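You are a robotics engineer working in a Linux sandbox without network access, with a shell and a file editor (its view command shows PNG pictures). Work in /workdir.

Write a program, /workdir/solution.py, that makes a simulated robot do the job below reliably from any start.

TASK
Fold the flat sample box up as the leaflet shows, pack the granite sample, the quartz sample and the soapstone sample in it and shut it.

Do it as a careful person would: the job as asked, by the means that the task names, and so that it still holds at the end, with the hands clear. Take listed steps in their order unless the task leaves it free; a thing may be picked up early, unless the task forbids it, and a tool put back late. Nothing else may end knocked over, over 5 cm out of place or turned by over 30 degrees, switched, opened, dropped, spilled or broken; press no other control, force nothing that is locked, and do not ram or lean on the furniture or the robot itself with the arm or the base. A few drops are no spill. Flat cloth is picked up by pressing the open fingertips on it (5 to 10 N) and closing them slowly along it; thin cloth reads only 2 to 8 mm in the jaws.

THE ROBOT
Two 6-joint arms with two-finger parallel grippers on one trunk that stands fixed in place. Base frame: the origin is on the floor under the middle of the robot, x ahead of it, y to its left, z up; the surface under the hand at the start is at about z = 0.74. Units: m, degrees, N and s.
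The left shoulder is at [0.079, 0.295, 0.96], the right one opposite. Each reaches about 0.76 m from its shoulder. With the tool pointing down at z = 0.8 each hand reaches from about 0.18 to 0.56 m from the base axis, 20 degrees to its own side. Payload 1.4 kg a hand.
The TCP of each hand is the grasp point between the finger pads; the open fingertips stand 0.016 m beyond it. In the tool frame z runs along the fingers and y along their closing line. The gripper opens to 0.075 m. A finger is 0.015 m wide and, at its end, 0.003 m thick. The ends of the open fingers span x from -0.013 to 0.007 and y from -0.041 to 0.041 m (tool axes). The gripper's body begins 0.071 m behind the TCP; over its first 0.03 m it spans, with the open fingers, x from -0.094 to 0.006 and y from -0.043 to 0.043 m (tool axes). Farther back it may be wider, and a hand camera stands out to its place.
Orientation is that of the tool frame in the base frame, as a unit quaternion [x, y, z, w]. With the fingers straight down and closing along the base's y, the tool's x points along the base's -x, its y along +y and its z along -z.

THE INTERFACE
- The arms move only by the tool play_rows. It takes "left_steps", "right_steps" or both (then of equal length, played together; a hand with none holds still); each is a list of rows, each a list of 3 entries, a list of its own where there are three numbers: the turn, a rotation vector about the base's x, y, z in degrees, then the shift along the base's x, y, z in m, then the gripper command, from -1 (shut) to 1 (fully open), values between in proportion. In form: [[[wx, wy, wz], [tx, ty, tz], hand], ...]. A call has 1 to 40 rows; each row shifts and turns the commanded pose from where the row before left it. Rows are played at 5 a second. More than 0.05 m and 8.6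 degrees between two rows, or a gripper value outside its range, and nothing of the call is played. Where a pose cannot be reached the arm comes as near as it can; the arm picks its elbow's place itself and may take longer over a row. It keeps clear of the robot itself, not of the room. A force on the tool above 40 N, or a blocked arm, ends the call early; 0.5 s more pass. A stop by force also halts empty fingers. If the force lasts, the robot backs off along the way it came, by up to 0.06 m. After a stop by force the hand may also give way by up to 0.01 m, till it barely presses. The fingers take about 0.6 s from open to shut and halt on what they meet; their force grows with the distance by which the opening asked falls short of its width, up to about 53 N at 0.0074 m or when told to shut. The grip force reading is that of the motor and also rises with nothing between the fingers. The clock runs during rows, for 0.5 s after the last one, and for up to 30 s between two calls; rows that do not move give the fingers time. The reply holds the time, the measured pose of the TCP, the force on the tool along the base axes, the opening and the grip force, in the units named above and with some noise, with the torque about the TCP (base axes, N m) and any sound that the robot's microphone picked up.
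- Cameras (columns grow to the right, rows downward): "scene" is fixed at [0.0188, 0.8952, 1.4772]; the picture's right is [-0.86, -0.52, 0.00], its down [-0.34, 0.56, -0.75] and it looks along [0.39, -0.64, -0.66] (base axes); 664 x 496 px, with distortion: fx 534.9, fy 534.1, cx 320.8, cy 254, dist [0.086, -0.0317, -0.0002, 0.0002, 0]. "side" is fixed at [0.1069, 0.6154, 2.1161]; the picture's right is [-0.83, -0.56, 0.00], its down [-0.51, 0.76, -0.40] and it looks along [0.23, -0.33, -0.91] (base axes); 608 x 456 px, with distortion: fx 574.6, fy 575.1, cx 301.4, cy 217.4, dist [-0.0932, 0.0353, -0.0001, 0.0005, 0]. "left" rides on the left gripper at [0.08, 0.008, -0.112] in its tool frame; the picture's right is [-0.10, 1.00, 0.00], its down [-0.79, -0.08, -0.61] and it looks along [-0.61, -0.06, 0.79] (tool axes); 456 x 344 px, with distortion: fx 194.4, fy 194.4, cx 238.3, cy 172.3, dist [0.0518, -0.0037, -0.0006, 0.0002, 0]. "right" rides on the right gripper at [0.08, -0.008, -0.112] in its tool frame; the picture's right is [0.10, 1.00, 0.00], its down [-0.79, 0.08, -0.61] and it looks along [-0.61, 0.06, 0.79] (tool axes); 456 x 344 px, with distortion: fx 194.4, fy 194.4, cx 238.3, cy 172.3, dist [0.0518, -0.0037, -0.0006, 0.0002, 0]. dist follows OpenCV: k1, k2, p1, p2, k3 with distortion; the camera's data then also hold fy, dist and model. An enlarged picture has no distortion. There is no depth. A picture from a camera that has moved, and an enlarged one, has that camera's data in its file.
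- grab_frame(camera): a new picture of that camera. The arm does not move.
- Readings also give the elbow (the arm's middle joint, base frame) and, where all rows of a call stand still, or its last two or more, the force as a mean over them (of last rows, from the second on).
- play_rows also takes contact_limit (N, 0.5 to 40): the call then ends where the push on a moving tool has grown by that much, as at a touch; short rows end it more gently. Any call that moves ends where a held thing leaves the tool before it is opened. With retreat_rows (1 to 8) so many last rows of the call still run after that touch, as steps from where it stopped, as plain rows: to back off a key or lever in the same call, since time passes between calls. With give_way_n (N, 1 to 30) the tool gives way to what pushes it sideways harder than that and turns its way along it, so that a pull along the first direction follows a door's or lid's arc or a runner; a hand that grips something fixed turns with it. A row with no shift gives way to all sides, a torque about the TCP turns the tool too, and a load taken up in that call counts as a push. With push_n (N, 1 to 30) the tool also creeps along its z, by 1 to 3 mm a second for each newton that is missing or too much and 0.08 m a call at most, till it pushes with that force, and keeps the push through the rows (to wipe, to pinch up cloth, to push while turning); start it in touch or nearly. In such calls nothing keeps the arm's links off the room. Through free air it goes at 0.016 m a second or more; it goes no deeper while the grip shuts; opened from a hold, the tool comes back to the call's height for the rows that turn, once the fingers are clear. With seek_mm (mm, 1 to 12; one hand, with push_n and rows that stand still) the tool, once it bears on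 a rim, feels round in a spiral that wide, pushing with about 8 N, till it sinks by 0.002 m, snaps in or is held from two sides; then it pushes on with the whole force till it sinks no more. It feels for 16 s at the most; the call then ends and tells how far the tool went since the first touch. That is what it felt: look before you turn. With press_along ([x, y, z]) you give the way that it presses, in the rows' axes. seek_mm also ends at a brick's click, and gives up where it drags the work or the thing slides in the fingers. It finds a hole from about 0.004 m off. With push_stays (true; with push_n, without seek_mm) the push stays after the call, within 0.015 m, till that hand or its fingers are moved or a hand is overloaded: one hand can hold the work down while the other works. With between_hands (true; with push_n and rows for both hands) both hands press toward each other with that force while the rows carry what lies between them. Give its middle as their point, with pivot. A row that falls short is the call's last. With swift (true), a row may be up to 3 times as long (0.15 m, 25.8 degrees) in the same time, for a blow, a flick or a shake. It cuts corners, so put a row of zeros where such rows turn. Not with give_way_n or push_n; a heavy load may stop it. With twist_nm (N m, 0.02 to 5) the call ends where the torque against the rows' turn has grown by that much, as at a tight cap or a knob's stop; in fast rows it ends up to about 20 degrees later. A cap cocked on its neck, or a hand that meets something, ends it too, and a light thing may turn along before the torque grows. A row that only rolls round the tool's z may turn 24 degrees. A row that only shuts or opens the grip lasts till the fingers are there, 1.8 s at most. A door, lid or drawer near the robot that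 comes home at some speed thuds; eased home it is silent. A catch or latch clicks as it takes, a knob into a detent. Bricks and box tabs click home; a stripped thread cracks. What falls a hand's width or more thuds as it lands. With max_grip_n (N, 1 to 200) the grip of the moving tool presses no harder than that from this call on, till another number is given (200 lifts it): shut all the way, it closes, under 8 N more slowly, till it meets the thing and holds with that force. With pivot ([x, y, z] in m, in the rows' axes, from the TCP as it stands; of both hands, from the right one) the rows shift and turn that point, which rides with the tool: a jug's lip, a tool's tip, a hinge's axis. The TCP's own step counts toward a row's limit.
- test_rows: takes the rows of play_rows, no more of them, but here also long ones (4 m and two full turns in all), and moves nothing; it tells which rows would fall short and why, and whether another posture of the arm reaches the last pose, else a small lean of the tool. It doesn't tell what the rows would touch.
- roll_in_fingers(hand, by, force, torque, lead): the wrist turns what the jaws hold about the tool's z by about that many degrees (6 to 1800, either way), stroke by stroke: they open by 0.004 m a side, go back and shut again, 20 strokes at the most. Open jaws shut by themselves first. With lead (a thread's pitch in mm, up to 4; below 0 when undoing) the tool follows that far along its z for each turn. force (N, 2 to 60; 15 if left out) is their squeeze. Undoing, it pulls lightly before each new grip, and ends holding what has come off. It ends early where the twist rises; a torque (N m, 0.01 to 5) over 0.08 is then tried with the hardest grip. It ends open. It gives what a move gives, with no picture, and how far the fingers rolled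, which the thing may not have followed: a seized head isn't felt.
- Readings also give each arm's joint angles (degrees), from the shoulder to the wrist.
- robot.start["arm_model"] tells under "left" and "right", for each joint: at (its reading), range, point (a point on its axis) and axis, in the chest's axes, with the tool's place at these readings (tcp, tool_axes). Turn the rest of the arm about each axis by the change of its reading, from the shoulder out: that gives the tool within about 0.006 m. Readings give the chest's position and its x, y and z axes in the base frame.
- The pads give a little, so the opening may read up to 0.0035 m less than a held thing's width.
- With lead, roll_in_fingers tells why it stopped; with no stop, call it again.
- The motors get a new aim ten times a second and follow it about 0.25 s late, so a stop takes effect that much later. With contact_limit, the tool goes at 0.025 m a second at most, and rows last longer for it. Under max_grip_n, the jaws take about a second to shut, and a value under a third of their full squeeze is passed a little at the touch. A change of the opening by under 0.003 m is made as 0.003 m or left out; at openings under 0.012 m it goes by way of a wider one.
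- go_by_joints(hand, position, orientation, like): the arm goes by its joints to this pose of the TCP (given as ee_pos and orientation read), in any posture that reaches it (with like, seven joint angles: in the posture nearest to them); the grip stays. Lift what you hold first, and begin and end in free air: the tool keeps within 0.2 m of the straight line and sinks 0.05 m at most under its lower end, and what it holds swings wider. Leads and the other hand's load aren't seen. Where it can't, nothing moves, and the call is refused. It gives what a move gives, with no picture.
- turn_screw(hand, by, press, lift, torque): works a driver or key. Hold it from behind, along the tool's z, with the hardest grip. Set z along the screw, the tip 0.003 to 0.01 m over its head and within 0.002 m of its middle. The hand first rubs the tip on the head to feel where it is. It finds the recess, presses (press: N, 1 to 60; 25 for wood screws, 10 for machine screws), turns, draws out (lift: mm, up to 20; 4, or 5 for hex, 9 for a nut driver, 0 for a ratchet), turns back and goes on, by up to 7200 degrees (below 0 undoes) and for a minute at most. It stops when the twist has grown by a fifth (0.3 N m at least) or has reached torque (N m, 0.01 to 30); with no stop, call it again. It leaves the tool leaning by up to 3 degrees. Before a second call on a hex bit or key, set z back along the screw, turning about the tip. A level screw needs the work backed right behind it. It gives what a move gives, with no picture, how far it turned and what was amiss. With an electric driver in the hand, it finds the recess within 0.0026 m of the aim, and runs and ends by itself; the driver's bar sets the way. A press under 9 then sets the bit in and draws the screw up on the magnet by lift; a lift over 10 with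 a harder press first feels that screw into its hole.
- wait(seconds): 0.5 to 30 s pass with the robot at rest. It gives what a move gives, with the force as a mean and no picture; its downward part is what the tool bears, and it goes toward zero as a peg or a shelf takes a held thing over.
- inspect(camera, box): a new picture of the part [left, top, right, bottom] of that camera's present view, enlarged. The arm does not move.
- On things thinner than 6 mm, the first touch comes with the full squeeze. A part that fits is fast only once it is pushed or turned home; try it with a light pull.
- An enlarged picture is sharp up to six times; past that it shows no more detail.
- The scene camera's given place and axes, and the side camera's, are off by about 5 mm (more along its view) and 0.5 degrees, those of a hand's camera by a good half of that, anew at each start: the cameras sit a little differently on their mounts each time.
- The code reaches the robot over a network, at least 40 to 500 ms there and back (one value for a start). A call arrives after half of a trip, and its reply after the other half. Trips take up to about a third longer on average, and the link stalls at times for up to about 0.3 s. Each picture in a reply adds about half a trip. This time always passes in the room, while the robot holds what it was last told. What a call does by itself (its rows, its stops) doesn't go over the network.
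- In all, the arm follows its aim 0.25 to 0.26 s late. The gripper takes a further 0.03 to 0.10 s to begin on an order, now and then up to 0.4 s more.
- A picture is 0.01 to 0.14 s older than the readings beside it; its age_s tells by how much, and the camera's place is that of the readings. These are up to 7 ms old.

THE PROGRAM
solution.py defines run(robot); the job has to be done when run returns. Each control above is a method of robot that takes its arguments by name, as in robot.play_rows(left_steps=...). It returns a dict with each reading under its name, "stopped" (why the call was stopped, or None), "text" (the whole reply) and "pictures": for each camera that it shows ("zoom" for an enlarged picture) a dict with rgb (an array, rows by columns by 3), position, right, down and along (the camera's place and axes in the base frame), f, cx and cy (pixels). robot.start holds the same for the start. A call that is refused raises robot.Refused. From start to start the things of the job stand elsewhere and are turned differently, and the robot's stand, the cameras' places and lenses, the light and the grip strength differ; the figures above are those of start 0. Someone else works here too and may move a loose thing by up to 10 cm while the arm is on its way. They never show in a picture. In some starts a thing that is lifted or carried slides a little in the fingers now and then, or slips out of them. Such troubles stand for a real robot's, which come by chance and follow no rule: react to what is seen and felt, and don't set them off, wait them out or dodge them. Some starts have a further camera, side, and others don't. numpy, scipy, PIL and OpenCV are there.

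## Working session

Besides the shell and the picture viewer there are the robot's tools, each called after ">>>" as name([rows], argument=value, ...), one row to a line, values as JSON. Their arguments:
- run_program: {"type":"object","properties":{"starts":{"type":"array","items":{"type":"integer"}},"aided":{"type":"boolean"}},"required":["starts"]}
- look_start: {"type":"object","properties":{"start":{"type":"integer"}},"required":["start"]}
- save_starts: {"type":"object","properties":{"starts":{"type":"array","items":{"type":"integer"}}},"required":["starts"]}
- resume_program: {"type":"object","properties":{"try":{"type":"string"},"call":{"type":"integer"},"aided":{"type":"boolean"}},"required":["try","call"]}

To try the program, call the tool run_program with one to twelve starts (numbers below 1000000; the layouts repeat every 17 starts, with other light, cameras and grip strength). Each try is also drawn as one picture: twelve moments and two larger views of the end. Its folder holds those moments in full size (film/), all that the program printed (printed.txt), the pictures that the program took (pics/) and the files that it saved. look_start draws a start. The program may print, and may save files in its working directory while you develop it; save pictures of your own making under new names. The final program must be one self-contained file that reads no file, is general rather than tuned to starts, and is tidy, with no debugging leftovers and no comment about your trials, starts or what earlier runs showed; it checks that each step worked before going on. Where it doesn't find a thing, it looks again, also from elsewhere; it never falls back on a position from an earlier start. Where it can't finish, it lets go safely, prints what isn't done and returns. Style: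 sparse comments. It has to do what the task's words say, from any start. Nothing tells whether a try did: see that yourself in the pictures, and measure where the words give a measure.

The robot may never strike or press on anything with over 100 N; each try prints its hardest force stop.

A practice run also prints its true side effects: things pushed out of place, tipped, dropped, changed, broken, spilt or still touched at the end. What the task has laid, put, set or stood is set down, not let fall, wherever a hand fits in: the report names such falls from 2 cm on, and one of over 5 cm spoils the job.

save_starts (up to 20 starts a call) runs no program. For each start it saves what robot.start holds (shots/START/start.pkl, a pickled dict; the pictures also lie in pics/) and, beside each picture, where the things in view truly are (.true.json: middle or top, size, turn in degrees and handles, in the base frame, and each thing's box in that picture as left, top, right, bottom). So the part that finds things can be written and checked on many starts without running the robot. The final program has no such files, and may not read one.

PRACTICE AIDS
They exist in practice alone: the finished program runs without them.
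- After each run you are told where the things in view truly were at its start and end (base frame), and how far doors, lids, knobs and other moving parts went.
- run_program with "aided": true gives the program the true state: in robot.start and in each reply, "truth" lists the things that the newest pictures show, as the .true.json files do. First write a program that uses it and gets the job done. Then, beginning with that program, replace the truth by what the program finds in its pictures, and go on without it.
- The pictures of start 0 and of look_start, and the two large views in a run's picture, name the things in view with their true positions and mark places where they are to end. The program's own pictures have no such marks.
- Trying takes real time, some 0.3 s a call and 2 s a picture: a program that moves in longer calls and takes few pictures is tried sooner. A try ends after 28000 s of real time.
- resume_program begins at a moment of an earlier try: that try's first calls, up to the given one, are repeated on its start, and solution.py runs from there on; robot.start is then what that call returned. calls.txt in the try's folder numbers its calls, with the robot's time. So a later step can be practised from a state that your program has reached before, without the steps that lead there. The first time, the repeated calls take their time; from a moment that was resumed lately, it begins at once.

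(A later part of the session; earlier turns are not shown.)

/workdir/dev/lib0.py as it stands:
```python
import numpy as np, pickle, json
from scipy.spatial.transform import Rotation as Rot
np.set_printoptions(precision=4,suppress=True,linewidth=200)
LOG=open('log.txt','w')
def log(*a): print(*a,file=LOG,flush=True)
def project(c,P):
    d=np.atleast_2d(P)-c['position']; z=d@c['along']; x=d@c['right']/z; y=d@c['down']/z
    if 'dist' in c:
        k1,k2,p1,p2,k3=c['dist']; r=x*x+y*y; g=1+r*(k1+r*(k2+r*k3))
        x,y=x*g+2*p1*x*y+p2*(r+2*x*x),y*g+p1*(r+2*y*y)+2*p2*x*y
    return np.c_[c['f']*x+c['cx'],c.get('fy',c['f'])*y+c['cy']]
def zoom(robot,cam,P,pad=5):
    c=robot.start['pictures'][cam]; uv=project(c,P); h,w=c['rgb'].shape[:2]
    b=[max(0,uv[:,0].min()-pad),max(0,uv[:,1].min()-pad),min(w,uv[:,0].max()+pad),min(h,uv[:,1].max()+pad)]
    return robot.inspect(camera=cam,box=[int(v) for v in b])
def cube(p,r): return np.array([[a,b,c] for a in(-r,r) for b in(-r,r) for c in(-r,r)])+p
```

```bash
cd /workdir; cat src/e_world.py dev/env2.py; cat mk.sh
```

```text
# ---------------------------------------------------------------- estimation

class World:
    """Kalman estimate of the arms' and cameras' errors together with the state of the box."""
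    SLOT = {'left': 0, 'right': 15, 'scene': 30, 'side': 36}
    BOX = 42
    JITTER = np.r_[[.0008] * 3, np.radians([.2] * 3)]

    def __init__(self, arms, postures):
        self.arms = arms
        self.x = np.zeros(self.BOX + 5 + len(NAMES))
        arm = np.r_[np.radians([.7, 1, 1.3, 3, 1.8, 1.8]), [.006] * 3, [.0035] * 3, np.radians([.3] * 3)]
        fixed = np.r_[[.007] * 3, np.radians([.5] * 3)]
        root = np.diag(np.r_[arm, arm, fixed, fixed, np.full(5 + len(NAMES), 1e-4)])
        for hand, q in postures.items():
            k = self.SLOT[hand]
            p, _, P, A = arms[hand].chain(q)
            root[k + 6:k + 9, k:k + 6] = -np.cross(A, p - P).T * arm[:6]
        self.cov = root @ root.T
        self.x[self.BOX + 2] = TABLE

    @property
    def box(self):
        return Box(self.x[self.BOX:])

    def loosen(self, index, sigma, value=None):
        i = self.BOX + index
        if value is not None:
            self.x[i] = value
            self.cov[i, :] = self.cov[:, i] = 0
        self.cov[i, i] += sigma ** 2

    def disturb(self, shift=.006, yaw=3.):
        for i, sigma in ((0, shift), (1, shift), (5, np.radians(yaw))):
            self.loosen(i, sigma)

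    def expect(self, name, deg, sigma):
        self.loosen(5 + PANEL[name], np.radians(sigma), np.radians(deg))

    def put(self, p, yaw, shift=.01, turn=3.):
        for i, (value, sigma) in enumerate(zip([p[0], p[1], TABLE, 0, 0, np.radians(yaw)],
                                               [shift, shift, 1e-4, 1e-4, 1e-4, np.radians(turn)])):
            self.loosen(i, sigma, value)

    def tool(self, hand, q, x=None):
        """True pose of the tool, from joint angles that already allow for sag and play."""
        e = (self.x if x is None else x)[self.SLOT[hand]:]
        p, R = self.arms[hand].fk(q + e[:6])
        return p + e[6:9], R

    def joints(self, hand, p, R):
        e = self.x[self.SLOT[hand]:]
        q, margin = self.arms[hand].ik(p - e[6:9], R)
        return q - e[:6], margin - np.degrees(abs(e[3]))

    def camera(self, view, x):
        e = x[self.SLOT[view.name]:]
        p, R = view.mount
        if view.name not in SIDE:
            return p + e[:3], rexp(e[3:6]) @ R
        tp, tR = self.tool(view.name, view.postures[view.name][0], x)
        return tp + tR @ (p + e[9:12]), tR @ rexp(e[12:15]) @ R

    def aim(self, view):
        """Give the view its estimated camera pose and mask the arms out."""
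        view.p, view.R = self.camera(view, self.x)
        for hand, (q, opening) in view.postures.items():
            p, R = self.tool(hand, q)
            own = hand == view.name
            view.cover([b @ R.T + p for b in hand_blocks(opening)[:7 if own else 9]], .003 if own else .008)
            if not own:
                view.cover(self.arms[hand].link_blocks(q), .012)
        return view

    def sensitivity(self, view):
        G = np.zeros((6, len(self.x)))
        p, R = self.camera(view, self.x)
        k = self.SLOT[view.name]
        for i in range(k, k + (15 if view.name in SIDE else 6)):
            x = self.x.copy()
            x[i] += 1e-5
            p1, R1 = self.camera(view, x)
            G[:, i] = np.r_[p1 - p, rlog(R1 @ R.T)] / 1e-5
        return G

    def fit_mount(self, view, opening):
        """Find the hand camera on its mount from the outline of the fingers in a mean picture."""
        P, along, out = finger_outline(view.name, opening)
        k = slice(self.SLOT[view.name] + 9, self.SLOT[view.name] + 15)
        prior, e = np.linalg.inv(self.cov[k, k]), self.x[k].copy()
        for reach in (14, 10, 6, 3, 2):
            view.p, view.R = view.mount[0] + e[:3], rexp(e[3:]) @ view.mount[1]
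            uv, n, gain = view.across(P, along, out)
            s = np.arange(-reach - 1, reach + 1.1, .5)
            f = np.exp(view.sample(view.light, uv[:, None] + s[:, None] * n[:, None]))
            off, strength = peaks(f[:, 4:] - f[:, :-4], s[2:-2], np.full(len(P), 2. * reach))
            J, d = -np.c_[gain, np.cross(P - view.p, gain)], np.zeros(6)
            for scale in (reach, reach / 2, reach / 3, reach / 3):
                w = (strength > 12) / (1 + ((off - J @ d) / scale) ** 2) ** 2 / 4
                info = J.T @ (J * w[:, None])
                d = np.linalg.solve(info + prior, J.T @ (w * off) - prior @ (e - self.x[k]))
            e += d
        if w.mean() > .1:
            self.x[k], self.cov[k, k] = e, np.linalg.inv(info + prior)

    def fit(self, views, stages=(2.5, 1.6, .9, .45, .2, .05)):
        """Pull the estimate onto the card's edges in the views; tells the share of edges found."""
        n = len(self.x)
        cov = np.zeros((n + 6 * len(views),) * 2)
        cov[:n, :n] = self.cov
        cov[n:, n:] = np.diag(np.concatenate([self.JITTER ** 2 * (1 if v.name in SIDE else .01) for v in views]))
        start = np.r_[self.x, np.zeros(6 * len(views))]
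        prior, y = np.linalg.inv(cov), start.copy()
        gains = [self.sensitivity(v) for v in views]
        for stage in stages:
            box, rows = Box(y[self.BOX:n]), []
            for k, (view, G) in enumerate(zip(views, gains)):
                jitter = slice(n + 6 * k, n + 6 * k + 6)
                p, R = self.camera(view, y)
                view.p, view.R = p + y[jitter][:3], rexp(y[jitter][3:]) @ R
                edges = Edges(view, box)
                J = np.zeros((len(edges.P), len(y)))
                J[:, :n], J[:, jitter] = edges.by_camera @ G, edges.by_camera
                J[:, self.BOX:n] = edges.by_box
                reach = stage * np.sqrt(((J @ cov) * J).sum(1)) + 2.5 * edges.sigma
                rows.append((J, reach, edges.sigma, *edges.search(reach)))
            J, reach, sigma, off, found = (np.concatenate(c) for c in zip(*rows))
            d = np.zeros(len(y))
            for share in (.8, .5, .3, .2, .2):
                w = found / (1 + ((off - J @ d) / np.maximum(share * reach, 1.5 * sigma)) ** 2) ** 2
                info = J.T @ (J * (w / (4 * sigma ** 2))[:, None])
                d = np.linalg.solve(info + prior, J.T @ (w * off / (4 * sigma ** 2)) - prior @ (y - start))
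            y += d
        self.x, self.cov = y[:n], np.linalg.inv(info + prior)[:n, :n]
        self.cov = (self.cov + self.cov.T) / 2
        return (w > .4).sum() / max(len(w), 1)


class Edges:
    """The pieces of the card's rim that a view should show."""

    def __init__(self, view, box):
        R = box.Rs[RIM_PANEL]
        P, out = box.rim(), np.einsum('nij,nj->ni', R, RIM_NORMAL)
        ray = unit(P - view.p)
        face = R[:, :, 2] * -np.sign((R[:, :, 2] * ray).sum(1))[:, None]
        P = P + face * THICK / 2
        along = np.cross(out, face)
        ok = view.sees(P) & ((RIM_HINGE == 0) | (abs(box.state[5 + RIM_HINGE]) > .5)) & (abs((along * ray).sum(1)) < .95)
        ok[ok] = box.depth(view.p, unit(P[ok] - view.p)) > norm(P[ok] - view.p) - .004
        self.view, self.index = view, np.flatnonzero(ok)
        self.P, out, face, along = P[ok], out[ok], face[ok], along[ok]
        self.uv, self.n, gain = view.across(self.P, along, out)
        self.half = view.project(self.P + along * RIM_HALF[ok, None]) - self.uv
        self.cut = np.maximum(-(gain * face).sum(1) * THICK, 0) * (RIM_HINGE[ok] == 0)
        scale = norm(gain)
        self.free = np.isinf(box.depth(view.p, view.rays(self.uv + self.n * (self.cut + .0035 * scale)[:, None])))
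        self.sigma = np.hypot(.35, scale * np.where(RIM_HINGE[ok] == 0, .0005, .001))
        self.by_camera = -np.c_[gain, np.cross(self.P - view.p, gain)]
        turns = (np.cross(self.P[:, None] - box.pivots, gain[:, None]) * box.axes).sum(2) * CARRIED_BY[RIM_PANEL[ok]]
        self.by_box = np.c_[gain, np.cross(self.P - box.p, gain), turns[:, 1:]]

    def response(self, span):
        s = np.arange(-span - 1.5, span + 1.6, .5)
        uv = (self.uv[:, None, None] + s[:, None, None] * self.n[:, None, None]
              + np.linspace(-1, 1, 4)[:, None] * self.half[:, None, None])
        warmth, light = (self.view.sample(image, uv).mean(2) for image in (self.view.warmth, self.view.light))
        clear = self.view.sample(self.view.blind, uv[:, 3:-3, 0]) == 0
        dw, dl = warmth[:, :-6] - warmth[:, 6:], light[:, :-6] - light[:, 6:]
        inner = np.where(self.cut[:, None] > 1, dl, abs(dl)) / .12
        return s[3:-3], np.where(self.free[:, None], dw / .04, inner) * clear

    def search(self, reach):
        if not len(reach):
            return reach, reach
        offsets, response = self.response(np.ceil(min(reach.max(), 80)))
        off, strength = peaks(response * (abs(offsets) < reach[:, None] + 1), offsets, reach)
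        return off, (strength > 1) * 1.


import os,glob,pickle,json; os.chdir('/tmp')
exec(''.join(open(f).read() for f in sorted(glob.glob('/workdir/src/*.py'))))
np.set_printoptions(precision=4,suppress=True,linewidth=200)
def fmt(v,n=1): return '['+' '.join('%.*f'%(n,x) for x in np.ravel(v))+']'
def start(i): return pickle.load(open('/workdir/shots/%d/start.pkl'%i,'rb'))
def truth(i):
    T={}
    for c in('scene','side','left','right'):
        f='/workdir/shots/%d/pics/000_%s.true.json'%(i,c)
        if os.path.exists(f):
            for t in json.load(open(f))['things']: T[t['name']]=t
    return T
def overlay(view,box,scale=2):
    im=cv2.resize(view.rgb,None,fx=scale,fy=scale,interpolation=cv2.INTER_CUBIC); E=Edges(view,box)
    m=cv2.resize(view.blind,None,fx=scale,fy=scale,interpolation=cv2.INTER_NEAREST)>0; im[m,2]=np.minimum(im[m,2].astype(int)+60,255)
    for uv,h,fr in zip(E.uv,E.half,E.free):
        a,b=[tuple((((uv+s*h*.6+.5)*scale-.5)*16).astype(int).tolist()) for s in(-1,1)]; cv2.line(im,a,b,(255,0,0) if fr else (0,255,0),1,cv2.LINE_AA,4)
    return im
def sheet(ims,n=3,w=530,name='/tmp/a.png'):
    h=w*3//4; ims=[cv2.resize(i,(w,h),interpolation=cv2.INTER_AREA) for i in ims]; ims+=[ims[0]*0]*(-len(ims)%n)
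    cv2.imwrite(name,np.vstack([np.hstack(ims[i:i+n]) for i in range(0,len(ims),n)])[...,::-1])
#!/bin/bash
cd /workdir; cat dev/lib0.py dev/lib1.py dev/lib3.py dev/lib2.py dev/lib4.py - > solution.py
```

```bash
cd /workdir; cat dev/lib1.py dev/lib3.py dev/lib4.py dev/lib2.py; cat dev/sheet.py; ls runs/019_start12 runs/019_start12/*/ | head -60
```

```text
def fmt(v,n=1): return '['+' '.join('%.*f'%(n,x) for x in np.ravel(v))+']'
def unit(v): v=np.asarray(v,float); return v/np.linalg.norm(v)
def rv(v): return Rot.from_rotvec(v).as_matrix()
def rot(axis,deg): return rv(unit(axis)*np.radians(deg))
def rlog(R): return Rot.from_matrix(R).as_rotvec()
X,Y,Z=np.eye(3)
def frame(z,y=None,x=None):
    z=unit(z)
    if y is None: y=np.cross(z,x)
    y=unit(y-z*(np.dot(y,z))); return np.c_[np.cross(y,z),y,z]
DOWN=frame(-Z,Y)
class Kin:
    def __init__(s,start,hand):
        m=start['arm_model'][hand]; keep=[i for i in range(7) if np.linalg.norm(m['axis'][i])>.5]; s.keep=keep
        C=np.array(start['chest axes']).T; c=np.array(start['chest position'])
        s.at=np.radians(m['at'])[keep]; s.lim=np.radians(m['range'])[keep]
        s.pt=np.array(m['point'])[keep]@C.T+c; s.ax=np.array([unit(a) for a in np.array(m['axis'])[keep]])@C.T
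        s.p0=C@m['tcp']+c; s.R0=Rot.from_matrix(C@np.array(m['tool_axes']).T).as_matrix()
    def chain(s,q):
        R=np.eye(3); t=np.zeros(3); P=[];A=[]
        for p,a,d in zip(s.pt,s.ax,q-s.at):
            P.append(R@p+t); A.append(R@a)
            K=np.array([[0,-a[2],a[1]],[a[2],0,-a[0]],[-a[1],a[0],0]]); Q=np.eye(3)+np.sin(d)*K+(1-np.cos(d))*K@K
            t=R@(p-Q@p)+t; R=R@Q
        return R@s.p0+t,R@s.R0,np.array(P),np.array(A)
    def jac(s,q):
        p,R,P,A=s.chain(q); return np.r_[np.cross(A,p-P).T,A.T]
    def ik(s,p,R,q=None):
        q=(s.at if q is None else q).copy()
        for _ in range(60):
            p1,R1,P,A=s.chain(q); e=np.r_[p-p1,.2*rlog(R@R1.T)]
            if np.linalg.norm(e)<2e-5: break
            J=np.r_[np.cross(A,p1-P).T,.2*A.T]
            d=J.T@np.linalg.solve(J@J.T+2e-5*np.eye(6),e); q=q+d*min(1,.4/max(abs(d).max(),1e-9))
        return q,(np.degrees(np.minimum(q-s.lim[:,0],s.lim[:,1]-q).min()) if np.linalg.norm(e)<1e-3 else -99)
REC=[]
class Bot:
    def __init__(s,robot):
        s.robot=robot; s.r=dict(robot.start); s.T={}; s.note(robot.start); s.n=0
        s.cmd={h:s.pose(h) for h in('left','right')}; s.grip={h:1. for h in s.cmd}
    def note(s,r):
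        s.r.update({k:v for k,v in r.items()})
        for t in r.get('truth',[]): s.T[t['name'].replace('flat sample box ','')]=t
        return r
    def call(s,name,**k):
        s.n+=1; return s.note(getattr(s.robot,name)(**k))
    def pose(s,h): return np.array(s.r[h+'_ee_pos']),Rot.from_quat(s.r[h+'_orientation']).as_matrix()
    def force(s,h): return np.array(s.r[h+'_contact_force'])
    def q(s,h): return np.radians(np.array(s.r[h+'_joint angles'])[[0,1,3,4,5,6]])
    def path(s,paths,step=.02,turn=6,**k):
        """paths: hand -> list of (p,R,grip), same length"""
        rows={h:[] for h in paths}; cur={h:s.cmd[h]+(s.grip[h],) for h in paths}
        for i in range(len(next(iter(paths.values())))):
            n=1; D={}
            for h in paths:
                p,R,g=paths[h][i]; p0,R0,g0=cur[h]
                p=p0 if p is None else np.array(p,float); R=R0 if R is None else R; g=g0 if g is None else g
                D[h]=(np.degrees(rlog(R@R0.T)),p-p0,g0,g); cur[h]=(p,R,g)
                n=max(n,int(np.ceil(np.linalg.norm(p-p0)/step-1e-6)),int(np.ceil(np.linalg.norm(D[h][0])/turn-1e-6)))
            for h,(w,d,g0,g) in D.items():
                rows[h]+=[[(w/n).tolist(),(d/n).tolist(),float(g0+(g-g0)*(j+1)/n)] for j in range(n)]
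        N=len(next(iter(rows.values())))
        for a in range(0,N,40):
            r=s.call('play_rows',**{h+'_steps':rows[h][a:a+40] for h in rows},**k)
            bad=r['stopped'] or any('reach' in key for key in r)
            if bad:
                log('STOP',r['stopped'],[(key,r[key]) for key in r if 'reach' in key])
                for h in paths: s.cmd[h]=s.pose(h); s.grip[h]=rows[h][a:a+40][-1][2]
                return r
        for h in paths: s.cmd[h]=cur[h][:2]; s.grip[h]=cur[h][2]
        REC.append((dict(s.cmd),{k:v for k,v in r.items() if k not in('pictures','truth','text')})); pickle.dump(REC,open('rec.pkl','wb'))
        return r
    def go(s,h,p=None,R=None,g=None,**k): return s.path({h:[(p,R,g)]},**k)
    def by(s,h,d,**k): return s.go(h,s.cmd[h][0]+d,**k)
    def show(s,h,tag=''):
        p,R=s.pose(h); log(tag,s.n,h[0],'p',fmt(p*1000),'e',fmt((p-s.cmd[h][0])*1000),'F',fmt(s.force(h)))
    def zoom(s,cam,P,pad=5):
        s.n+=1; return s.note(zoom(s.robot,cam,P,pad))['pictures']['zoom']
    def grab(s,cam): return s.call('grab_frame',camera=cam)['pictures'][cam]
    def angles(s): return {n:t['now'] for n,t in s.T.items() if 'now' in t and abs(t['now'])>.5}
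import cv2
from scipy.ndimage import map_coordinates
TH=.003
def _mirror(p): return p+[(-u,v) for u,v in p[::-1]]
def _panels():
    P={'base':(None,None,None,_mirror([(96.2,-81.5),(96.2,81.5)])),
       'front wall':('base',(0,-81.5),(-1,0),_mirror([(97.7,-125.3),(97.7,-87),(96.2,-81.5)])),
       'wall top':('front wall',(0,-125.3),(-1,0),_mirror([(93.5,-131.3),(93.5,-125.3)])),
       'inner wall':('wall top',(0,-131.3),(-1,0),_mirror([(35.5,-173),(38.6,-176),(68.2,-176),(71.3,-173),(90.3,-173),(93.5,-131.3)])),
       'back wall':('base',(0,81.5),(1,0),_mirror([(96.2,81.5),(96.2,125)])),
       'lid':('back wall',(0,125),(1,0),_mirror([(92.4,125),(92.4,277)])),
       'flap':('lid',(0,277),(1,0),_mirror([(87.3,277),(75,311)]))}
    for s,n in((1,'right'),(-1,'left')):
        f=lambda p:[(s*u,v) for u,v in p][::s]
        P[n+' side']=('base',(s*96.2,0),(0,-s),f([(96.2,-78.6),(139,-78.6),(139,78.6),(96.2,78.6)]))
        P[n+' front ear']=(n+' side',(0,-78.6),(-1,0),f([(100,-134.3),(127,-134.3),(137,-115),(137,-78.6),(100,-78.6)]))
        P[n+' back ear']=(n+' side',(0,78.6),(1,0),f([(99.8,78.6),(137,78.6),(137,108),(127,127.7),(99.8,127.7)]))
        P[n+' lid wing']=('lid',(s*92.4,0),(0,-s),f([(92.4,130.8),(99.5,132.3),(105,135.9),(112,143.3),(119.4,154.5),(126.4,168),(126.4,256),(92.4,270)]))
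    return {n:(a,None if a is None else np.r_[np.array(b)/1000,0],None if a is None else np.r_[c,0.],np.array(d)/1000) for n,(a,b,c,d) in P.items()}
PANELS=_panels()
SLOTS=[np.array([(s*34.5,-78),(s*34.5,-73),(s*71.7,-73),(s*71.7,-78)][::s])/1000 for s in(1,-1)]
def inside(poly,P):
    a=poly; b=np.roll(poly,-1,0); x,y=P[:,:1],P[:,1:2]
    c=((a[:,1]>y)!=(b[:,1]>y))&(x<(b[:,0]-a[:,0])*(y-a[:,1])/(b[:,1]-a[:,1]+1e-12)+a[:,0])
    return c.sum(1)%2==1
def _rim():
    out={}
    for n,(par,_,_,poly) in PANELS.items():
        P=[];N=[]
        for pl in [poly]+(SLOTS if n=='base' else []):
            for a,b in zip(pl,np.roll(pl,-1,0)):
                L=np.linalg.norm(b-a)
                if L<.007: continue
                k=int(L/.004); t=(b-a)/L
                for i in range(k): P.append(a+t*(.002+(L-.004)*(i+.5)/k)); N.append([t[1],-t[0]])
        P=np.array(P);N=np.array(N); mate=np.full(len(P),'',object)
        for m,(p2,_,_,pl) in PANELS.items():
            if m!=n and (p2==n or par==m): mate[inside(pl,P+N*.0005)]=m if p2==n else n
        out[n]=(np.c_[P,0*P[:,0]],np.c_[N,0*P[:,0]],mate)
    return out
RIM=_rim()
def panel_poses(ang):
    T={'base':(np.eye(3),np.array([0,0,TH/2]))}
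    for n,(par,p,ax,_) in PANELS.items():
        if par:
            R,t=T[par]; Q=rot(ax,ang.get(n,0)); T[n]=(R@Q,t+R@(p-Q@p))
    return T
def axes(c): return np.c_[c['right'],c['down'],c['along']]
def placed(c,p,R): return dict(c,position=p,right=R[:,0],down=R[:,1],along=R[:,2])
def draw(c,o,Rb,ang,scale=2,col=(255,0,0),im=None):
    if im is None: im=cv2.resize(c['rgb'],None,fx=scale,fy=scale,interpolation=cv2.INTER_CUBIC)
    for n,(R,t) in panel_poses(ang).items():
        P=(RIM[n][0]@R.T+t)@Rb.T+o; nz=Rb@R[:,2]; P=P+nz*TH/2*np.sign((c['position']-P[0])@nz)
        ok=(P-c['position'])@c['along']>.35*np.linalg.norm(P-c['position'],axis=1)
        for u,v in (project(c,P[ok])+.5)*scale-.5:
            if abs(u)<5000 and abs(v)<5000: cv2.circle(im,(int(u*16),int(v*16)),14,col,-1,cv2.LINE_AA,4)
    return im
def hand_hulls(opening):
    H=[]
    for s in(1,-1):
        g=opening/2
        H.append([(x,s*(g+y),z) for x,z,t in((.007,.016,.003),(-.005,.016,.003),(.007,-.012,.007),(-.034,-.012,.007)) for y in(0,t)])
        H.append([(x,s*(g+y),z) for x,z,t in((.007,-.012,.007),(-.034,-.012,.007),(.007,-.063,.024),(-.085,-.063,.024)) for y in(0,t)])
        H.append([(x,s*(g+y),z) for x in(.007,-.097) for y in(-.042,.024) for z in(-.058,-.073)])
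    H.append([(x,y,z) for x in(.007,-.094) for y in(-.048,.048) for z in(-.071,-.09)])
    H.append([(x,y,z) for x in(-.014,-.074) for y in(-.03,.03) for z in(-.09,-.15)])
    return [np.array(h) for h in H]
def own_mask(c,p,R,opening,pad=7):
    m=np.zeros(c['rgb'].shape[:2],np.uint8); flat={k:v for k,v in c.items() if k!='dist'}
    for h in hand_hulls(opening):
        cv2.fillConvexPoly(m,cv2.convexHull(project(flat,h@R.T+p).astype(np.int32)),1)
    return cv2.dilate(m,np.ones((2*pad+1,2*pad+1),np.uint8))
def warmth(c):
    im=c['rgb'].astype(np.float32); return cv2.GaussianBlur((im[...,0]-im[...,2])/(im.sum(2)+120),(0,0),.6)
def fit_flat(c,o,Rb,mask=None,reach=(30,20,12,6,3,3),prior=(.02,.15)):
    """camera pose from the flat blank"""
    P=np.vstack([p[m==''] for p,n,m in RIM.values()]); N=np.vstack([n[m==''] for p,n,m in RIM.values()])
    P=(P+[0,0,TH])@Rb.T+o; N=N@Rb.T; F=warmth(c); h,w=F.shape; p0,R0=c['position'],axes(c); x=np.zeros(6)
    cam=lambda x: placed(c,p0+x[:3],rv(x[3:])@R0)
    for r in reach:
        k=cam(x); uv=project(k,P); d=P-k['position']
        ok=(d@k['along']>.45*np.linalg.norm(d,axis=1))&(uv>3).all(1)&(uv<[w-4,h-4]).all(1)
        Q=P[ok]; uv=uv[ok]; t=project(k,Q+np.cross(Z,N[ok])*.001)-uv; n=np.c_[t[:,1],-t[:,0]]; n/=np.linalg.norm(n,axis=1)[:,None]
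        n*=np.sign(((project(k,Q+N[ok]*.001)-uv)*n).sum(1))[:,None]
        s=np.arange(-r-2,r+2.01,.5); S=uv[:,None]+s[None,:,None]*n[:,None]
        f=map_coordinates(F,[S[...,1],S[...,0]],order=1,mode='nearest'); g=f[:,:-4]-f[:,4:]
        if mask is not None: g=g*(map_coordinates(mask,[S[...,1],S[...,0]],order=0,mode='nearest')[:,2:-2]==0)
        g2=g[:,1:-1]*np.exp(-.5*(s[3:-3]/r)**2); j=g2.argmax(1)+1; i=np.arange(len(j)); a,b,e=g[i,j-1],g[i,j],g[i,j+1]
        off=s[2:-2][j]+.25*np.clip((a-e)/np.minimum(a-2*b+e,-1e-6),-1,1); good=b>.03
        Q,n,tgt=Q[good],n[good],(uv+off[:,None]*n)[good]
        res=lambda x:((project(cam(x),Q)-tgt)*n).sum(1)
        for it in range(6):
            e=res(x); J=np.array([(res(x+d*1e-5)-e)/1e-5 for d in np.eye(6)]).T
            wt=1/(1+(e/max(.5,r/(3+it)))**2)**2; L=np.diag(np.repeat(1/np.array(prior)**2,3))*3
            x=x-np.linalg.solve(J.T@(J*wt[:,None])+L,J.T@(wt*e)+L@x)
    e=res(x); C=np.linalg.inv(J.T@(J*wt[:,None])+L)
    return cam(x),(abs(e)<1).sum(),ok.sum(),np.sqrt(np.diag(C))
class Arm:
    """six-joint arm: turn, three pitch joints, wrist yaw, roll"""
    REF=np.radians([0,0,90,0,90,0])
    def __init__(s,start,hand):
        k=Kin(start,hand); s.lim=k.lim; s.p0,s.R0,s.pt,s.ax=k.chain(s.REF); s.hand=hand; P=s.pt
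        s.ax=np.round(s.ax); s.R0=np.round(s.R0); s.pt[:,1]=P[0,1]; s.p0[1]=P[0,1]
        s.wrist=s.R0.T@(np.array([P[4,0],P[0,1],P[3,2]])-s.p0)
        s.l1=P[2,2]-P[1,2]; f=P[3]-P[2]; s.l2=np.hypot(f[0],f[2]); s.bend=np.arctan2(f[2],f[0]); s.l3=P[4,0]-P[3,0]
    def chain(s,q):
        R=np.eye(3); t=np.zeros(3); P=[];A=[]
        for p,a,d in zip(s.pt,s.ax,q-s.REF):
            P.append(R@p+t); A.append(R@a)
            K=np.array([[0,-a[2],a[1]],[a[2],0,-a[0]],[-a[1],a[0],0]]); Q=np.eye(3)+np.sin(d)*K+(1-np.cos(d))*K@K
            t=R@(p-Q@p)+t; R=R@Q
        return R@s.p0+t,R@s.R0,np.array(P),np.array(A)
    def jac(s,q):
        p,R,P,A=s.chain(q); return np.r_[np.cross(A,p-P).T,A.T]
    def ik(s,p,R,q=None):
        W=p+R@s.wrist; d=W-s.pt[0]; az=np.arctan2(d[1],d[0]); r=np.array([np.cos(az),np.sin(az),0]); t=np.array([-r[1],r[0],0]); z=R[:,2]
        yaw=np.arcsin(np.clip(z@t,-1,1)); pitch=np.arctan2(-z[2],z@r)
        if pitch<-np.pi/2: pitch+=2*np.pi
        a=np.hypot(d[0],d[1])-(s.pt[1,0]-s.pt[0,0])-s.l3*np.cos(pitch); b=W[2]-s.pt[1,2]+s.l3*np.sin(pitch); L=np.hypot(a,b)
        c=(L*L-s.l1**2-s.l2**2)/(2*s.l1*s.l2); el=np.arccos(np.clip(c,-1,1))
        q2=np.arctan2(a,b)-np.arctan2(s.l2*np.sin(el),s.l1+s.l2*np.cos(el)); q3=el+s.bend
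        n=r*np.sin(pitch)+Z*np.cos(pitch); roll=np.arctan2(np.cross(-n,R[:,0])@z,-n@R[:,0])
        q=np.array([az*s.ax[0,2],q2,q3,pitch-q2-q3+np.pi/2,np.pi/2+yaw*s.ax[4,2],roll*s.ax[5,0]])
        m=np.degrees(min(np.minimum(q-s.lim[:,0],s.lim[:,1]-q).min(),el-.15))
        return q,(m if c<1 else -9-100*(c-1))
def boxframe(B):
    b=B.T['flat sample box']; return np.array(b['centre'])*[1,1,0]+[0,0,.74],rot(Z,b['yaw'])
def snap(B,P,r=.06,cams=('scene',)):
    for c in cams: B.zoom(c,cube(np.array(P),r))
def touch(B,h,d=-Z,step=.003,n=20,lag=.004):
    """step along d until the tool stops following"""
    d=unit(d); last=None; stuck=0
    for i in range(n):
        p=B.pose(h)[0]; B.by(h,d*step); m=(B.pose(h)[0]-p)@d
        stuck=stuck+step-m if m<.45*step else 0
        if stuck>lag and i>1: break
    B.show(h,'touch'); return B.pose(h)[0]
def true_pose(B,h):
    o,Rb=boxframe(B); c=B.grab(h); p,R=B.pose(h); o,Rb=boxframe(B)
    k,n,N,sd=fit_flat(c,o,Rb,own_mask(c,p,R,B.r[h+'_opening']))
    dR=axes(k)@axes(c).T; pt=k['position']+dR@(p-c['position'])
    log('true',h,n,N,'tcp err',fmt((pt-p)*1000),'rot',fmt(np.degrees(rlog(dR))),'sd',fmt(sd[:3]*1000),'tip',fmt(((pt+dR@R@[0,0,.016])-o)@Rb*1000))
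    return pt,dR@R
KP=np.array([80,80,80,10,10,10.])
def loaded(K,p,R,F,c=None,q0=None,M=(0,0,0)):
    """command pose that leaves the tool at p,R while it pushes with F at the point c"""
    q=K.ik(p,R,q0)[0]; c=p if c is None else c
    tau=K.jac(q).T@np.r_[F,np.cross(c-p,F)+M]
    return K.chain(q+tau/KP)[:2]
def resumed(robot,run,clock):
    import glob
    d=glob.glob('/workdir/runs/%s*'%run)[0]; st=pickle.load(open('/workdir/shots/%s/start.pkl'%d.split('start')[-1],'rb'))
    rec=[r for r in pickle.load(open(d+'/rec.pkl','rb')) if r[1]['clock']<=clock+.05][-1]
    new=dict(robot.start); st.update(rec[1]); st.update({k:v for k,v in new.items() if k!='pictures'}); robot.start.update(st)
    B=Bot(robot); B.cmd=dict(rec[0]); B.grip={h:rec[1][h+'_opening']/.0375-1 if rec[1][h+'_opening']>.002 else -1 for h in B.cmd}
    return B
import sys,glob
from PIL import Image,ImageDraw
run=sorted(glob.glob('/workdir/runs/*'))[-1] if sys.argv[1]=='last' else glob.glob('/workdir/runs/'+sys.argv[1]+'*')[0]
pat=sys.argv[2] if len(sys.argv)>2 else 'pics/*zoom*.png'
fs=sorted(glob.glob(run+'/'+pat))
if len(sys.argv)>3: fs=eval('fs['+sys.argv[3]+']')
w=int(sys.argv[4]) if len(sys.argv)>4 else 500; h=w*3//4
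n=min(len(fs),max(1,(1600 if w<600 else 1400)//w))
M=Image.new('RGB',(w*n,h*((len(fs)+n-1)//n)))
for i,f in enumerate(fs):
    im=Image.open(f).convert('RGB'); im.thumbnail((w,h)); ImageDraw.Draw(im).text((3,3),f.split('/')[-1],fill=(255,0,0)); M.paste(im,((i%n)*w,(i//n)*h))
M.save('/tmp/a.png'); print(run,len(fs))
runs/019_start12:
cal.pkl
calls.txt
film
film.png
log.txt
pics
printed.txt
rec.pkl
solution.py

runs/019_start12/film/:
00_0s.png
01_18s.png
02_37s.png
03_61s.png
04_83s.png
05_100s.png
06_131s.png
07_158s.png
08_185s.png
09_221s.png
10_260s.png
11_275s.png

runs/019_start12/pics/:
000_left.json
000_left.png
000_right.json
000_right.png
000_scene.json
000_scene.png
000_side.json
000_side.png
007_left.json
007_left.png
011_left.json
011_left.png
015_left.json
015_left.png
019_left.json
019_left.png
022_left.json
022_left.png
026_left.json
026_left.png
030_left.json
030_left.png
034_left.json
034_left.png
038_left.json
038_left.png
042_left.json
042_left.png
046_left.json
046_left.png
050_left.json
050_left.png
054_left.json
054_left.png
```

View /workdir/start0/pics/000_scene.png

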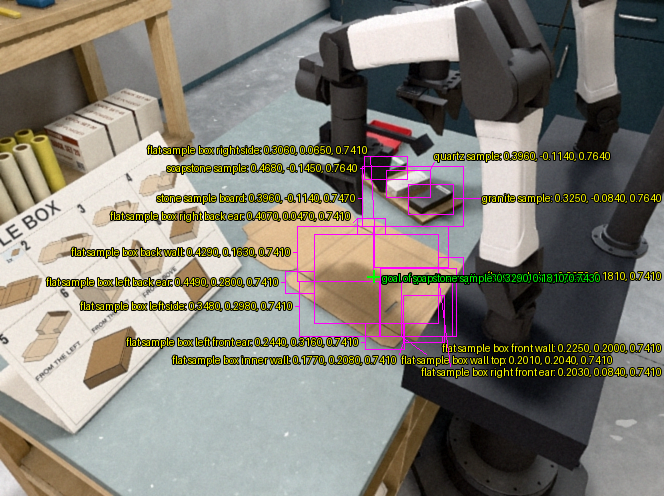

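```bash
cd /workdir; ls pics pics/* | head -60; cat shots/0/pics/000_scene.true.json | head -c 5000
```

```text
pics:
{"time_s": 0.0, "things": [{"name": "flat sample box", "centre": [0.327, 0.181, 0.741], "size": [0.193, 0.163, 0.003], "yaw": -100.0, "tilt": 0, "foot_top_z": [0.74, 0.743], "box": [314, 234, 438, 323]}, {"name": "granite sample", "centre": [0.325, -0.084, 0.764], "size": [0.042, 0.1, 0.02], "yaw": -21.0, "tilt": 0, "foot_top_z": [0.754, 0.774], "box": [408, 184, 453, 214]}, {"name": "flat sample box inside", "top": [0.329, 0.181, 0.743], "size": [0.166, 0.126], "yaw": -100.0}, {"name": "quartz sample", "centre": [0.396, -0.114, 0.764], "size": [0.042, 0.1, 0.02], "yaw": -26.0, "tilt": 0, "foot_top_z": [0.754, 0.774], "box": [386, 170, 430, 197]}, {"name": "soapstone sample", "centre": [0.468, -0.145, 0.764], "size": [0.042, 0.1, 0.02], "yaw": -22.0, "tilt": 0, "foot_top_z": [0.754, 0.774], "box": [364, 156, 407, 179]}, {"name": "stone sample board", "centre": [0.396, -0.114, 0.747], "size": [0.24, 0.125, 0.014], "yaw": -23.0, "tilt": 0, "foot_top_z": [0.74, 0.754], "box": [362, 166, 463, 226]}, {"name": "flat sample box left side", "centre": [0.348, 0.298, 0.741], "moves": "turns", "axis": [0.98, -0.18, 0.0], "pivot": [0.344, 0.276, 0.741], "now": 0.0, "shut_open": [90.0, 0.0], "box": [299, 281, 379, 336]}, {"name": "flat sample box back wall", "centre": [0.429, 0.163, 0.741], "moves": "turns", "axis": [-0.18, -0.98, 0.0], "pivot": [0.407, 0.167, 0.741], "now": -0.0, "shut_open": [90.0, 0.0], "box": [297, 226, 373, 281]}, {"name": "flat sample box front wall", "centre": [0.225, 0.2, 0.741], "moves": "turns", "axis": [0.18, 0.98, 0.0], "pivot": [0.247, 0.196, 0.741], "now": -0.0, "shut_open": [90.0, 0.0], "box": [380, 268, 456, 336]}, {"name": "flat sample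 box left back ear", "centre": [0.449, 0.28, 0.741], "handles": [[0.465, 0.268, 0.741]], "moves": "turns", "axis": [-0.18, -0.98, 0.0], "pivot": [0.425, 0.285, 0.741], "now": 0.0, "shut_open": [90.0, 0.0], "box": [285, 271, 314, 293]}, {"name": "flat sample box left front ear", "centre": [0.244, 0.316, 0.741], "handles": [[0.222, 0.311, 0.741]], "moves": "turns", "axis": [0.18, 0.98, 0.0], "pivot": [0.271, 0.312, 0.741], "now": -0.0, "shut_open": [90.0, 0.0], "box": [365, 323, 404, 349]}, {"name": "flat sample box wall top", "centre": [0.201, 0.204, 0.741], "moves": "turns", "axis": [0.18, 0.98, 0.0], "pivot": [0.204, 0.203, 0.741], "now": -0.0, "shut_open": [90.0, 0.0], "box": [401, 282, 452, 336]}, {"name": "flat sample box right side", "centre": [0.306, 0.065, 0.741], "moves": "turns", "axis": [-0.98, 0.18, 0.0], "pivot": [0.31, 0.086, 0.741], "now": 0.0, "shut_open": [90.0, 0.0], "box": [374, 226, 448, 267]}, {"name": "flat sample box inner wall", "centre": [0.177, 0.208, 0.741], "handles": [[0.164, 0.211, 0.741]], "moves": "turns", "axis": [0.18, 0.98, 0.0], "pivot": [0.198, 0.205, 0.741], "now": -0.0, "shut_open": [90.0, 0.0], "box": [403, 295, 444, 342]}, {"name": "flat sample box right back ear", "centre": [0.407, 0.047, 0.741], "handles": [[0.426, 0.048, 0.741]], "moves": "turns", "axis": [-0.18, -0.98, 0.0], "pivot": [0.383, 0.051, 0.741], "now": 0.0, "shut_open": [90.0, 0.0], "box": [357, 218, 385, 234]}, {"name": "flat sample box right front ear", "centre": [0.203, 0.084, 0.741], "handles": [[0.183, 0.092, 0.741]], "moves": "turns", "axis": [0.18, 0.98, 0.0], "pivot": [0.229, 0.078, 0.741], "now": -0.0, "shut_open": [90.0, 0.0], "box": [438, 257, 463, 276]}]}ls: cannot access 'pics/*': No such file or directory
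```

```bash
cd /workdir; ls runs/002_start1/pics | head -40; for i in runs/0{14,15,16,17,18}*; do echo == $i; tail -n 25 $i/log.txt | cut -c1-200; done
```

```text
000_left.json
000_left.png
000_right.json
000_right.png
000_scene.json
000_scene.png
000_side.json
000_side.png
001_zoom.json
001_zoom.png
002_zoom.json
002_zoom.png
003_zoom.json
003_zoom.png
004_zoom.json
004_zoom.png
005_zoom.json
005_zoom.png
006_zoom.json
006_zoom.png
== runs/014_start12
touch 7 r p [356.3 138.7 763.9] e [4.3 0.7 12.9] F [-2.3 -2.2 3.2]
touch 14 l p [333.8 270.8 757.4] e [2.8 0.4 8.0] F [-0.6 1.0 6.8]
 15 r p [354.4 135.3 757.7] e [28.9 70.1 84.2] F [0.2 2.2 17.7]
 p [0.0 0.0 0.0] F [-5.0 -1.8 1.5] {} [0.352, 0.138, 0.741]
 p [9.6 -0.9 1.3] F [-12.9 -1.0 0.0] {'left side': 0.7} [0.354, 0.132, 0.741]
5 p [71.4 5.8 20.4] F [-1.2 -2.0 -1.1] {} [0.354, 0.132, 0.741]
10 p [74.4 8.0 26.3] F [-0.6 2.2 -2.1] {} [0.354, 0.132, 0.741]
15 p [78.2 7.7 29.9] F [-0.6 -0.1 -2.3] {} [0.354, 0.132, 0.741]
== runs/015_start12
(array([-0.0621,  0.832 ,  1.5338,  0.9497,  1.5543,  1.6647]), np.float64(22.617382203230356))
touch 7 r p [356.1 138.4 763.8] e [4.1 0.4 12.8] F [-0.7 -1.7 3.3]
touch 15 l p [452.5 279.4 757.4] e [3.3 0.5 11.0] F [0.8 0.7 5.2]
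 16 r p [354.7 137.2 760.4] e [15.4 40.4 53.4] F [4.8 3.9 11.8]
 p [0.0 0.0 0.0] F [-1.0 1.7 2.5] {} [0.352, 0.138, 0.741]
 p [0.0 0.0 0.0] F [-0.2 7.4 1.1] {} [0.352, 0.138, 0.741]
10 p [-3.0 -16.7 3.0] F [-0.4 4.8 -1.7] {'left back ear': 2.9} [0.346, 0.131, 0.741]
20 p [-4.0 -19.9 12.1] F [-0.8 7.1 -1.0] {'left back ear': 13.4} [0.345, 0.131, 0.741]
30 p [-4.6 -22.6 18.1] F [-0.9 6.5 -0.2] {'left back ear': 20.5} [0.345, 0.131, 0.741]
40 p [-4.9 -26.1 24.3] F [-0.9 7.2 0.2] {'left back ear': 28.5} [0.344, 0.131, 0.741]
50 p [-4.8 -30.0 29.6] F [0.2 6.6 1.7] {'left back ear': 35.9} [0.344, 0.131, 0.741]
60 p [-4.5 -37.1 37.8] F [-0.7 7.0 2.7] {'left back ear': 48.4} [0.344, 0.131, 0.741]
rel p [-3.4 -25.3 47.1] F [-0.4 -1.0 -1.5] {'left back ear': 22.8} [0.344, 0.131, 0.741]
90 p [-3.4 -64.1 36.6] F [-0.6 3.4 -0.8] {'left back ear': 22.8} [0.344, 0.131, 0.741]
rel p [-2.1 -13.0 78.4] F [-0.2 -6.5 0.9] {'left back ear': 22.8} [0.344, 0.131, 0.741]
120 p [-4.1 -82.6 29.4] F [-0.9 3.5 -0.3] {'left back ear': 22.8} [0.344, 0.131, 0.741]
rel p [-2.7 -31.8 72.5] F [0.2 -6.2 0.7] {'left back ear': 22.8} [0.344, 0.131, 0.741]
150 p [-4.4 -88.5 16.2] F [0.1 2.2 -0.3] {'left back ear': 22.8} [0.344, 0.131, 0.741]
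rel p [-4.7 -37.9 57.8] F [-0.7 -2.8 0.9] {'left back ear': 22.8} [0.344, 0.131, 0.741]
wait p [-5.2 -36.4 58.0] F [-0.2 -1.8 0.4] {'left back ear': 22.8} [0.344, 0.131, 0.741]
== runs/016_start12
[0.344 0.131 0.74 ] [[ 0.2588  0.9659  0.    ]
 [-0.9659  0.2588  0.    ]
 [ 0.      0.      1.    ]]
70 p [-117.1 82.7 33.2] F [-0.2 -0.6 -0.4] {'left back ear': 87.0} [0.344, 0.131, 0.741] -75.0
rel p [-115.6 123.5 76.8] F [-1.4 -5.4 -0.7] {'left back ear': 43.4} [0.344, 0.131, 0.741] -75.0
95 p [-117.2 64.1 34.6] F [-0.5 3.2 0.3] {'left back ear': 115.7} [0.344, 0.131, 0.741] -75.0
rel p [-117.7 104.2 72.4] F [0.8 -0.2 -0.6] {'left back ear': 59.4} [0.344, 0.131, 0.741] -75.0
120 p [-118.2 51.2 29.0] F [-0.2 3.3 -0.5] {'left back ear': 136.1} [0.344, 0.131, 0.741] -75.0
rel p [-117.0 91.4 67.0] F [0.4 -3.5 -0.8] {'left back ear': 71.0} [0.344, 0.131, 0.741] -75.0
145 p [-117.6 42.5 19.0] F [-0.3 2.4 0.6] {'left back ear': 154.7} [0.344, 0.131, 0.741] -75.0
rel p [-117.4 82.2 54.3] F [1.0 1.8 -1.0] {'left back ear': 83.1} [0.344, 0.131, 0.741] -75.0
170 p [-117.0 42.4 8.6] F [-0.9 1.3 1.5] {'left back ear': 169.0} [0.344, 0.131, 0.741] -75.0
rel p [-116.2 83.3 49.3] F [-0.2 -5.0 0.0] {'left back ear': 93.7} [0.344, 0.131, 0.741] -75.0
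wait p [-116.7 84.6 49.5] F [0.6 -2.3 0.2] {'left back ear': 93.6} [0.344, 0.131, 0.741] -75.0
== runs/017_start12
[0.344 0.131 0.74 ] [[ 0.2588  0.9659  0.    ]
 [-0.9659  0.2588  0.    ]
 [ 0.      0.      1.    ]]
70 p [-115.8 84.0 33.1] F [-0.2 3.5 -1.0] {'left back ear': 85.5} [0.344, 0.131, 0.741] -75.0
rel p [-114.4 134.6 47.6] F [-0.6 -5.5 0.1] {'left back ear': 42.9} [0.344, 0.131, 0.741] -75.0
70 p [-116.2 82.1 32.0] F [-0.4 4.6 -1.4] {'left back ear': 87.7} [0.344, 0.131, 0.741] -75.0
rel p [-116.1 132.5 44.1] F [-0.8 -4.4 1.0] {'left back ear': 46.2} [0.344, 0.131, 0.741] -75.0
70 p [-116.1 81.7 32.6] F [-0.7 4.3 -2.4] {'left back ear': 88.4} [0.344, 0.131, 0.741] -75.0
rel p [-115.3 132.3 45.1] F [0.2 0.5 -0.1] {'left back ear': 48.2} [0.344, 0.131, 0.741] -75.0
70 p [-116.6 80.5 33.0] F [0.0 3.5 -0.6] {'left back ear': 90.6} [0.344, 0.131, 0.741] -75.0
rel p [-115.3 131.5 45.3] F [0.2 -6.3 0.0] {'left back ear': 52.5} [0.344, 0.131, 0.741] -75.0
70 p [-116.7 80.0 33.1] F [0.9 2.6 -1.2] {'left back ear': 91.0} [0.344, 0.131, 0.741] -75.0
rel p [-115.0 131.1 45.0] F [-1.0 -5.3 1.0] {'left back ear': 52.8} [0.344, 0.131, 0.741] -75.0
50 p [-115.3 95.5 26.3] F [1.0 5.5 -2.2] {'left back ear': 72.1} [0.344, 0.131, 0.741] -75.0
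rel p [-114.4 147.4 38.3] F [-0.4 -6.7 1.3] {'left back ear': 52.8} [0.344, 0.131, 0.741] -75.0
down p [-112.4 117.8 32.8] F [0.7 0.3 2.1] {'left back ear': 52.8} [0.344, 0.131, 0.741] -75.0
rel p [-113.1 112.8 65.0] F [-0.7 -0.0 -2.5] {'left back ear': 52.8} [0.344, 0.131, 0.741] -75.0
down p [-111.9 118.3 23.4] F [0.2 -0.3 2.6] {'left back ear': 52.8} [0.344, 0.131, 0.741] -75.0
rel p [-113.3 111.3 65.5] F [-0.0 0.2 -2.6] {'left back ear': 52.8} [0.344, 0.131, 0.741] -75.0
down p [-112.4 118.2 15.6] F [0.1 0.2 1.6] {'left back ear': 52.8} [0.344, 0.131, 0.741] -75.0
rel p [-113.1 111.7 63.6] F [-0.1 -0.9 -2.7] {'left back ear': 52.8} [0.344, 0.131, 0.741] -75.0
down p [-112.2 118.3 6.8] F [-0.1 1.7 1.5] {'left back ear': 52.8} [0.344, 0.131, 0.741] -75.0
rel p [-113.9 111.9 64.9] F [0.5 -1.3 -2.5] {'left back ear': 52.8} [0.344, 0.131, 0.741] -75.0
== runs/018_start12
[[ 0.8192 -0.      0.5736]
 [ 0.     -1.     -0.    ]
 [ 0.5736  0.     -0.8192]]
pinched p [-113.2 80.5 19.7] F [1.0 -0.9 1.5] FR [0.5 1.5 11.0] {'left back ear': 90.2} [0.344, 0.132, 0.742] -76.0
5 f 1.7 lag -0.6 p [-110.2 80.4 21.2] F [-1.9 1.4 -2.5] FR [0.3 -0.2 12.1] {'left back ear': 89.4, 'left side': 3.0} [0.344, 0.132, 0.741] -76.0
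10 f 1.1 lag -1.0 p [-108.1 81.2 22.3] F [-1.7 2.8 -0.8] FR [0.1 0.7 11.5] {'left back ear': 89.1, 'left side': 8.2} [0.344, 0.132, 0.741] -76.0
15 f 0.6 lag -0.9 p [-106.3 81.4 23.2] F [-2.4 1.0 -1.6] FR [-1.3 0.5 11.2] {'left back ear': 89.1, 'left side': 13.0} [0.344, 0.132, 0.741] -76.0
20 f 0.2 lag -0.6 p [-104.5 81.5 23.9] F [-2.3 -0.6 -0.6] FR [-0.1 0.0 11.2] {'left back ear': 89.1, 'left side': 17.8} [0.344, 0.132, 0.741] -76.0
25 f -0.4 lag -1.1 p [-102.2 81.5 24.7] F [-1.2 -1.5 -0.9] FR [-0.0 0.2 11.9] {'left back ear': 89.3, 'left side': 23.0} [0.344, 0.132, 0.741] -76.0
30 f -0.8 lag -0.7 p [-100.4 81.5 25.2] F [-0.3 -1.0 -1.0] FR [0.2 0.0 12.4] {'left back ear': 89.0, 'left side': 27.7} [0.344, 0.132, 0.741] -76.0
35 f -1.4 lag -1.0 p [-98.1 81.1 25.1] F [-0.2 -3.3 -1.7] FR [-0.4 0.1 12.0] {'left back ear': 89.1, 'left side': 33.2} [0.344, 0.132, 0.741] -76.0
40 f -1.6 lag -0.3 p [-96.7 81.0 25.4] F [-1.0 -3.2 -0.9] FR [-0.2 0.1 11.7] {'left back ear': 89.2, 'left side': 37.9} [0.345, 0.132, 0.741] -76.0
45 f -1.5 lag 0.1 p [-94.6 80.7 25.4] F [-1.7 -3.2 -0.6] FR [0.7 0.2 11.6] {'left back ear': 89.0, 'left side': 41.4} [0.345, 0.132, 0.741] -76.0
STOP None [('left hand out of reach, approached as far as the arm can', 'row 1 (row 1: the arm would meet the other arm; short by 0.003 m and 5.0 degrees)')]
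STOP None [('left hand out of reach, approached as far as the arm can', 'row 1 (row 1: the arm would meet the other arm; short by 0.001 m and 4.0 degrees)')]
50 f 0.7 lag 3.7 p [-94.7 80.9 25.4] F [-0.0 -2.1 -0.8] FR [-0.4 0.0 12.1] {'left back ear': 89.0, 'left side': 41.5} [0.345, 0.132, 0.741] -76.0
STOP None [('left hand out of reach, approached as far as the arm can', 'row 1 (row 1: the arm would meet the other arm; short by 0.003 m and 4.0 degrees)')]
STOP None [('left hand out of reach, approached as far as the arm can', 'row 1 (row 1: the arm would meet the other arm; short by 0.002 m and 4.0 degrees)')]
STOP None [('left hand out of reach, approached as far as the arm can', 'row 1 (row 1: the arm would meet the other arm; short by 0.002 m and 4.0 degrees)')]
rel p [-105.0 76.3 78.1] F [0.4 -0.3 -1.7] FR [0.1 -0.3 12.2] {'left back ear': 88.9, 'left side': 20.3} [0.345, 0.132, 0.741] -76.0
```

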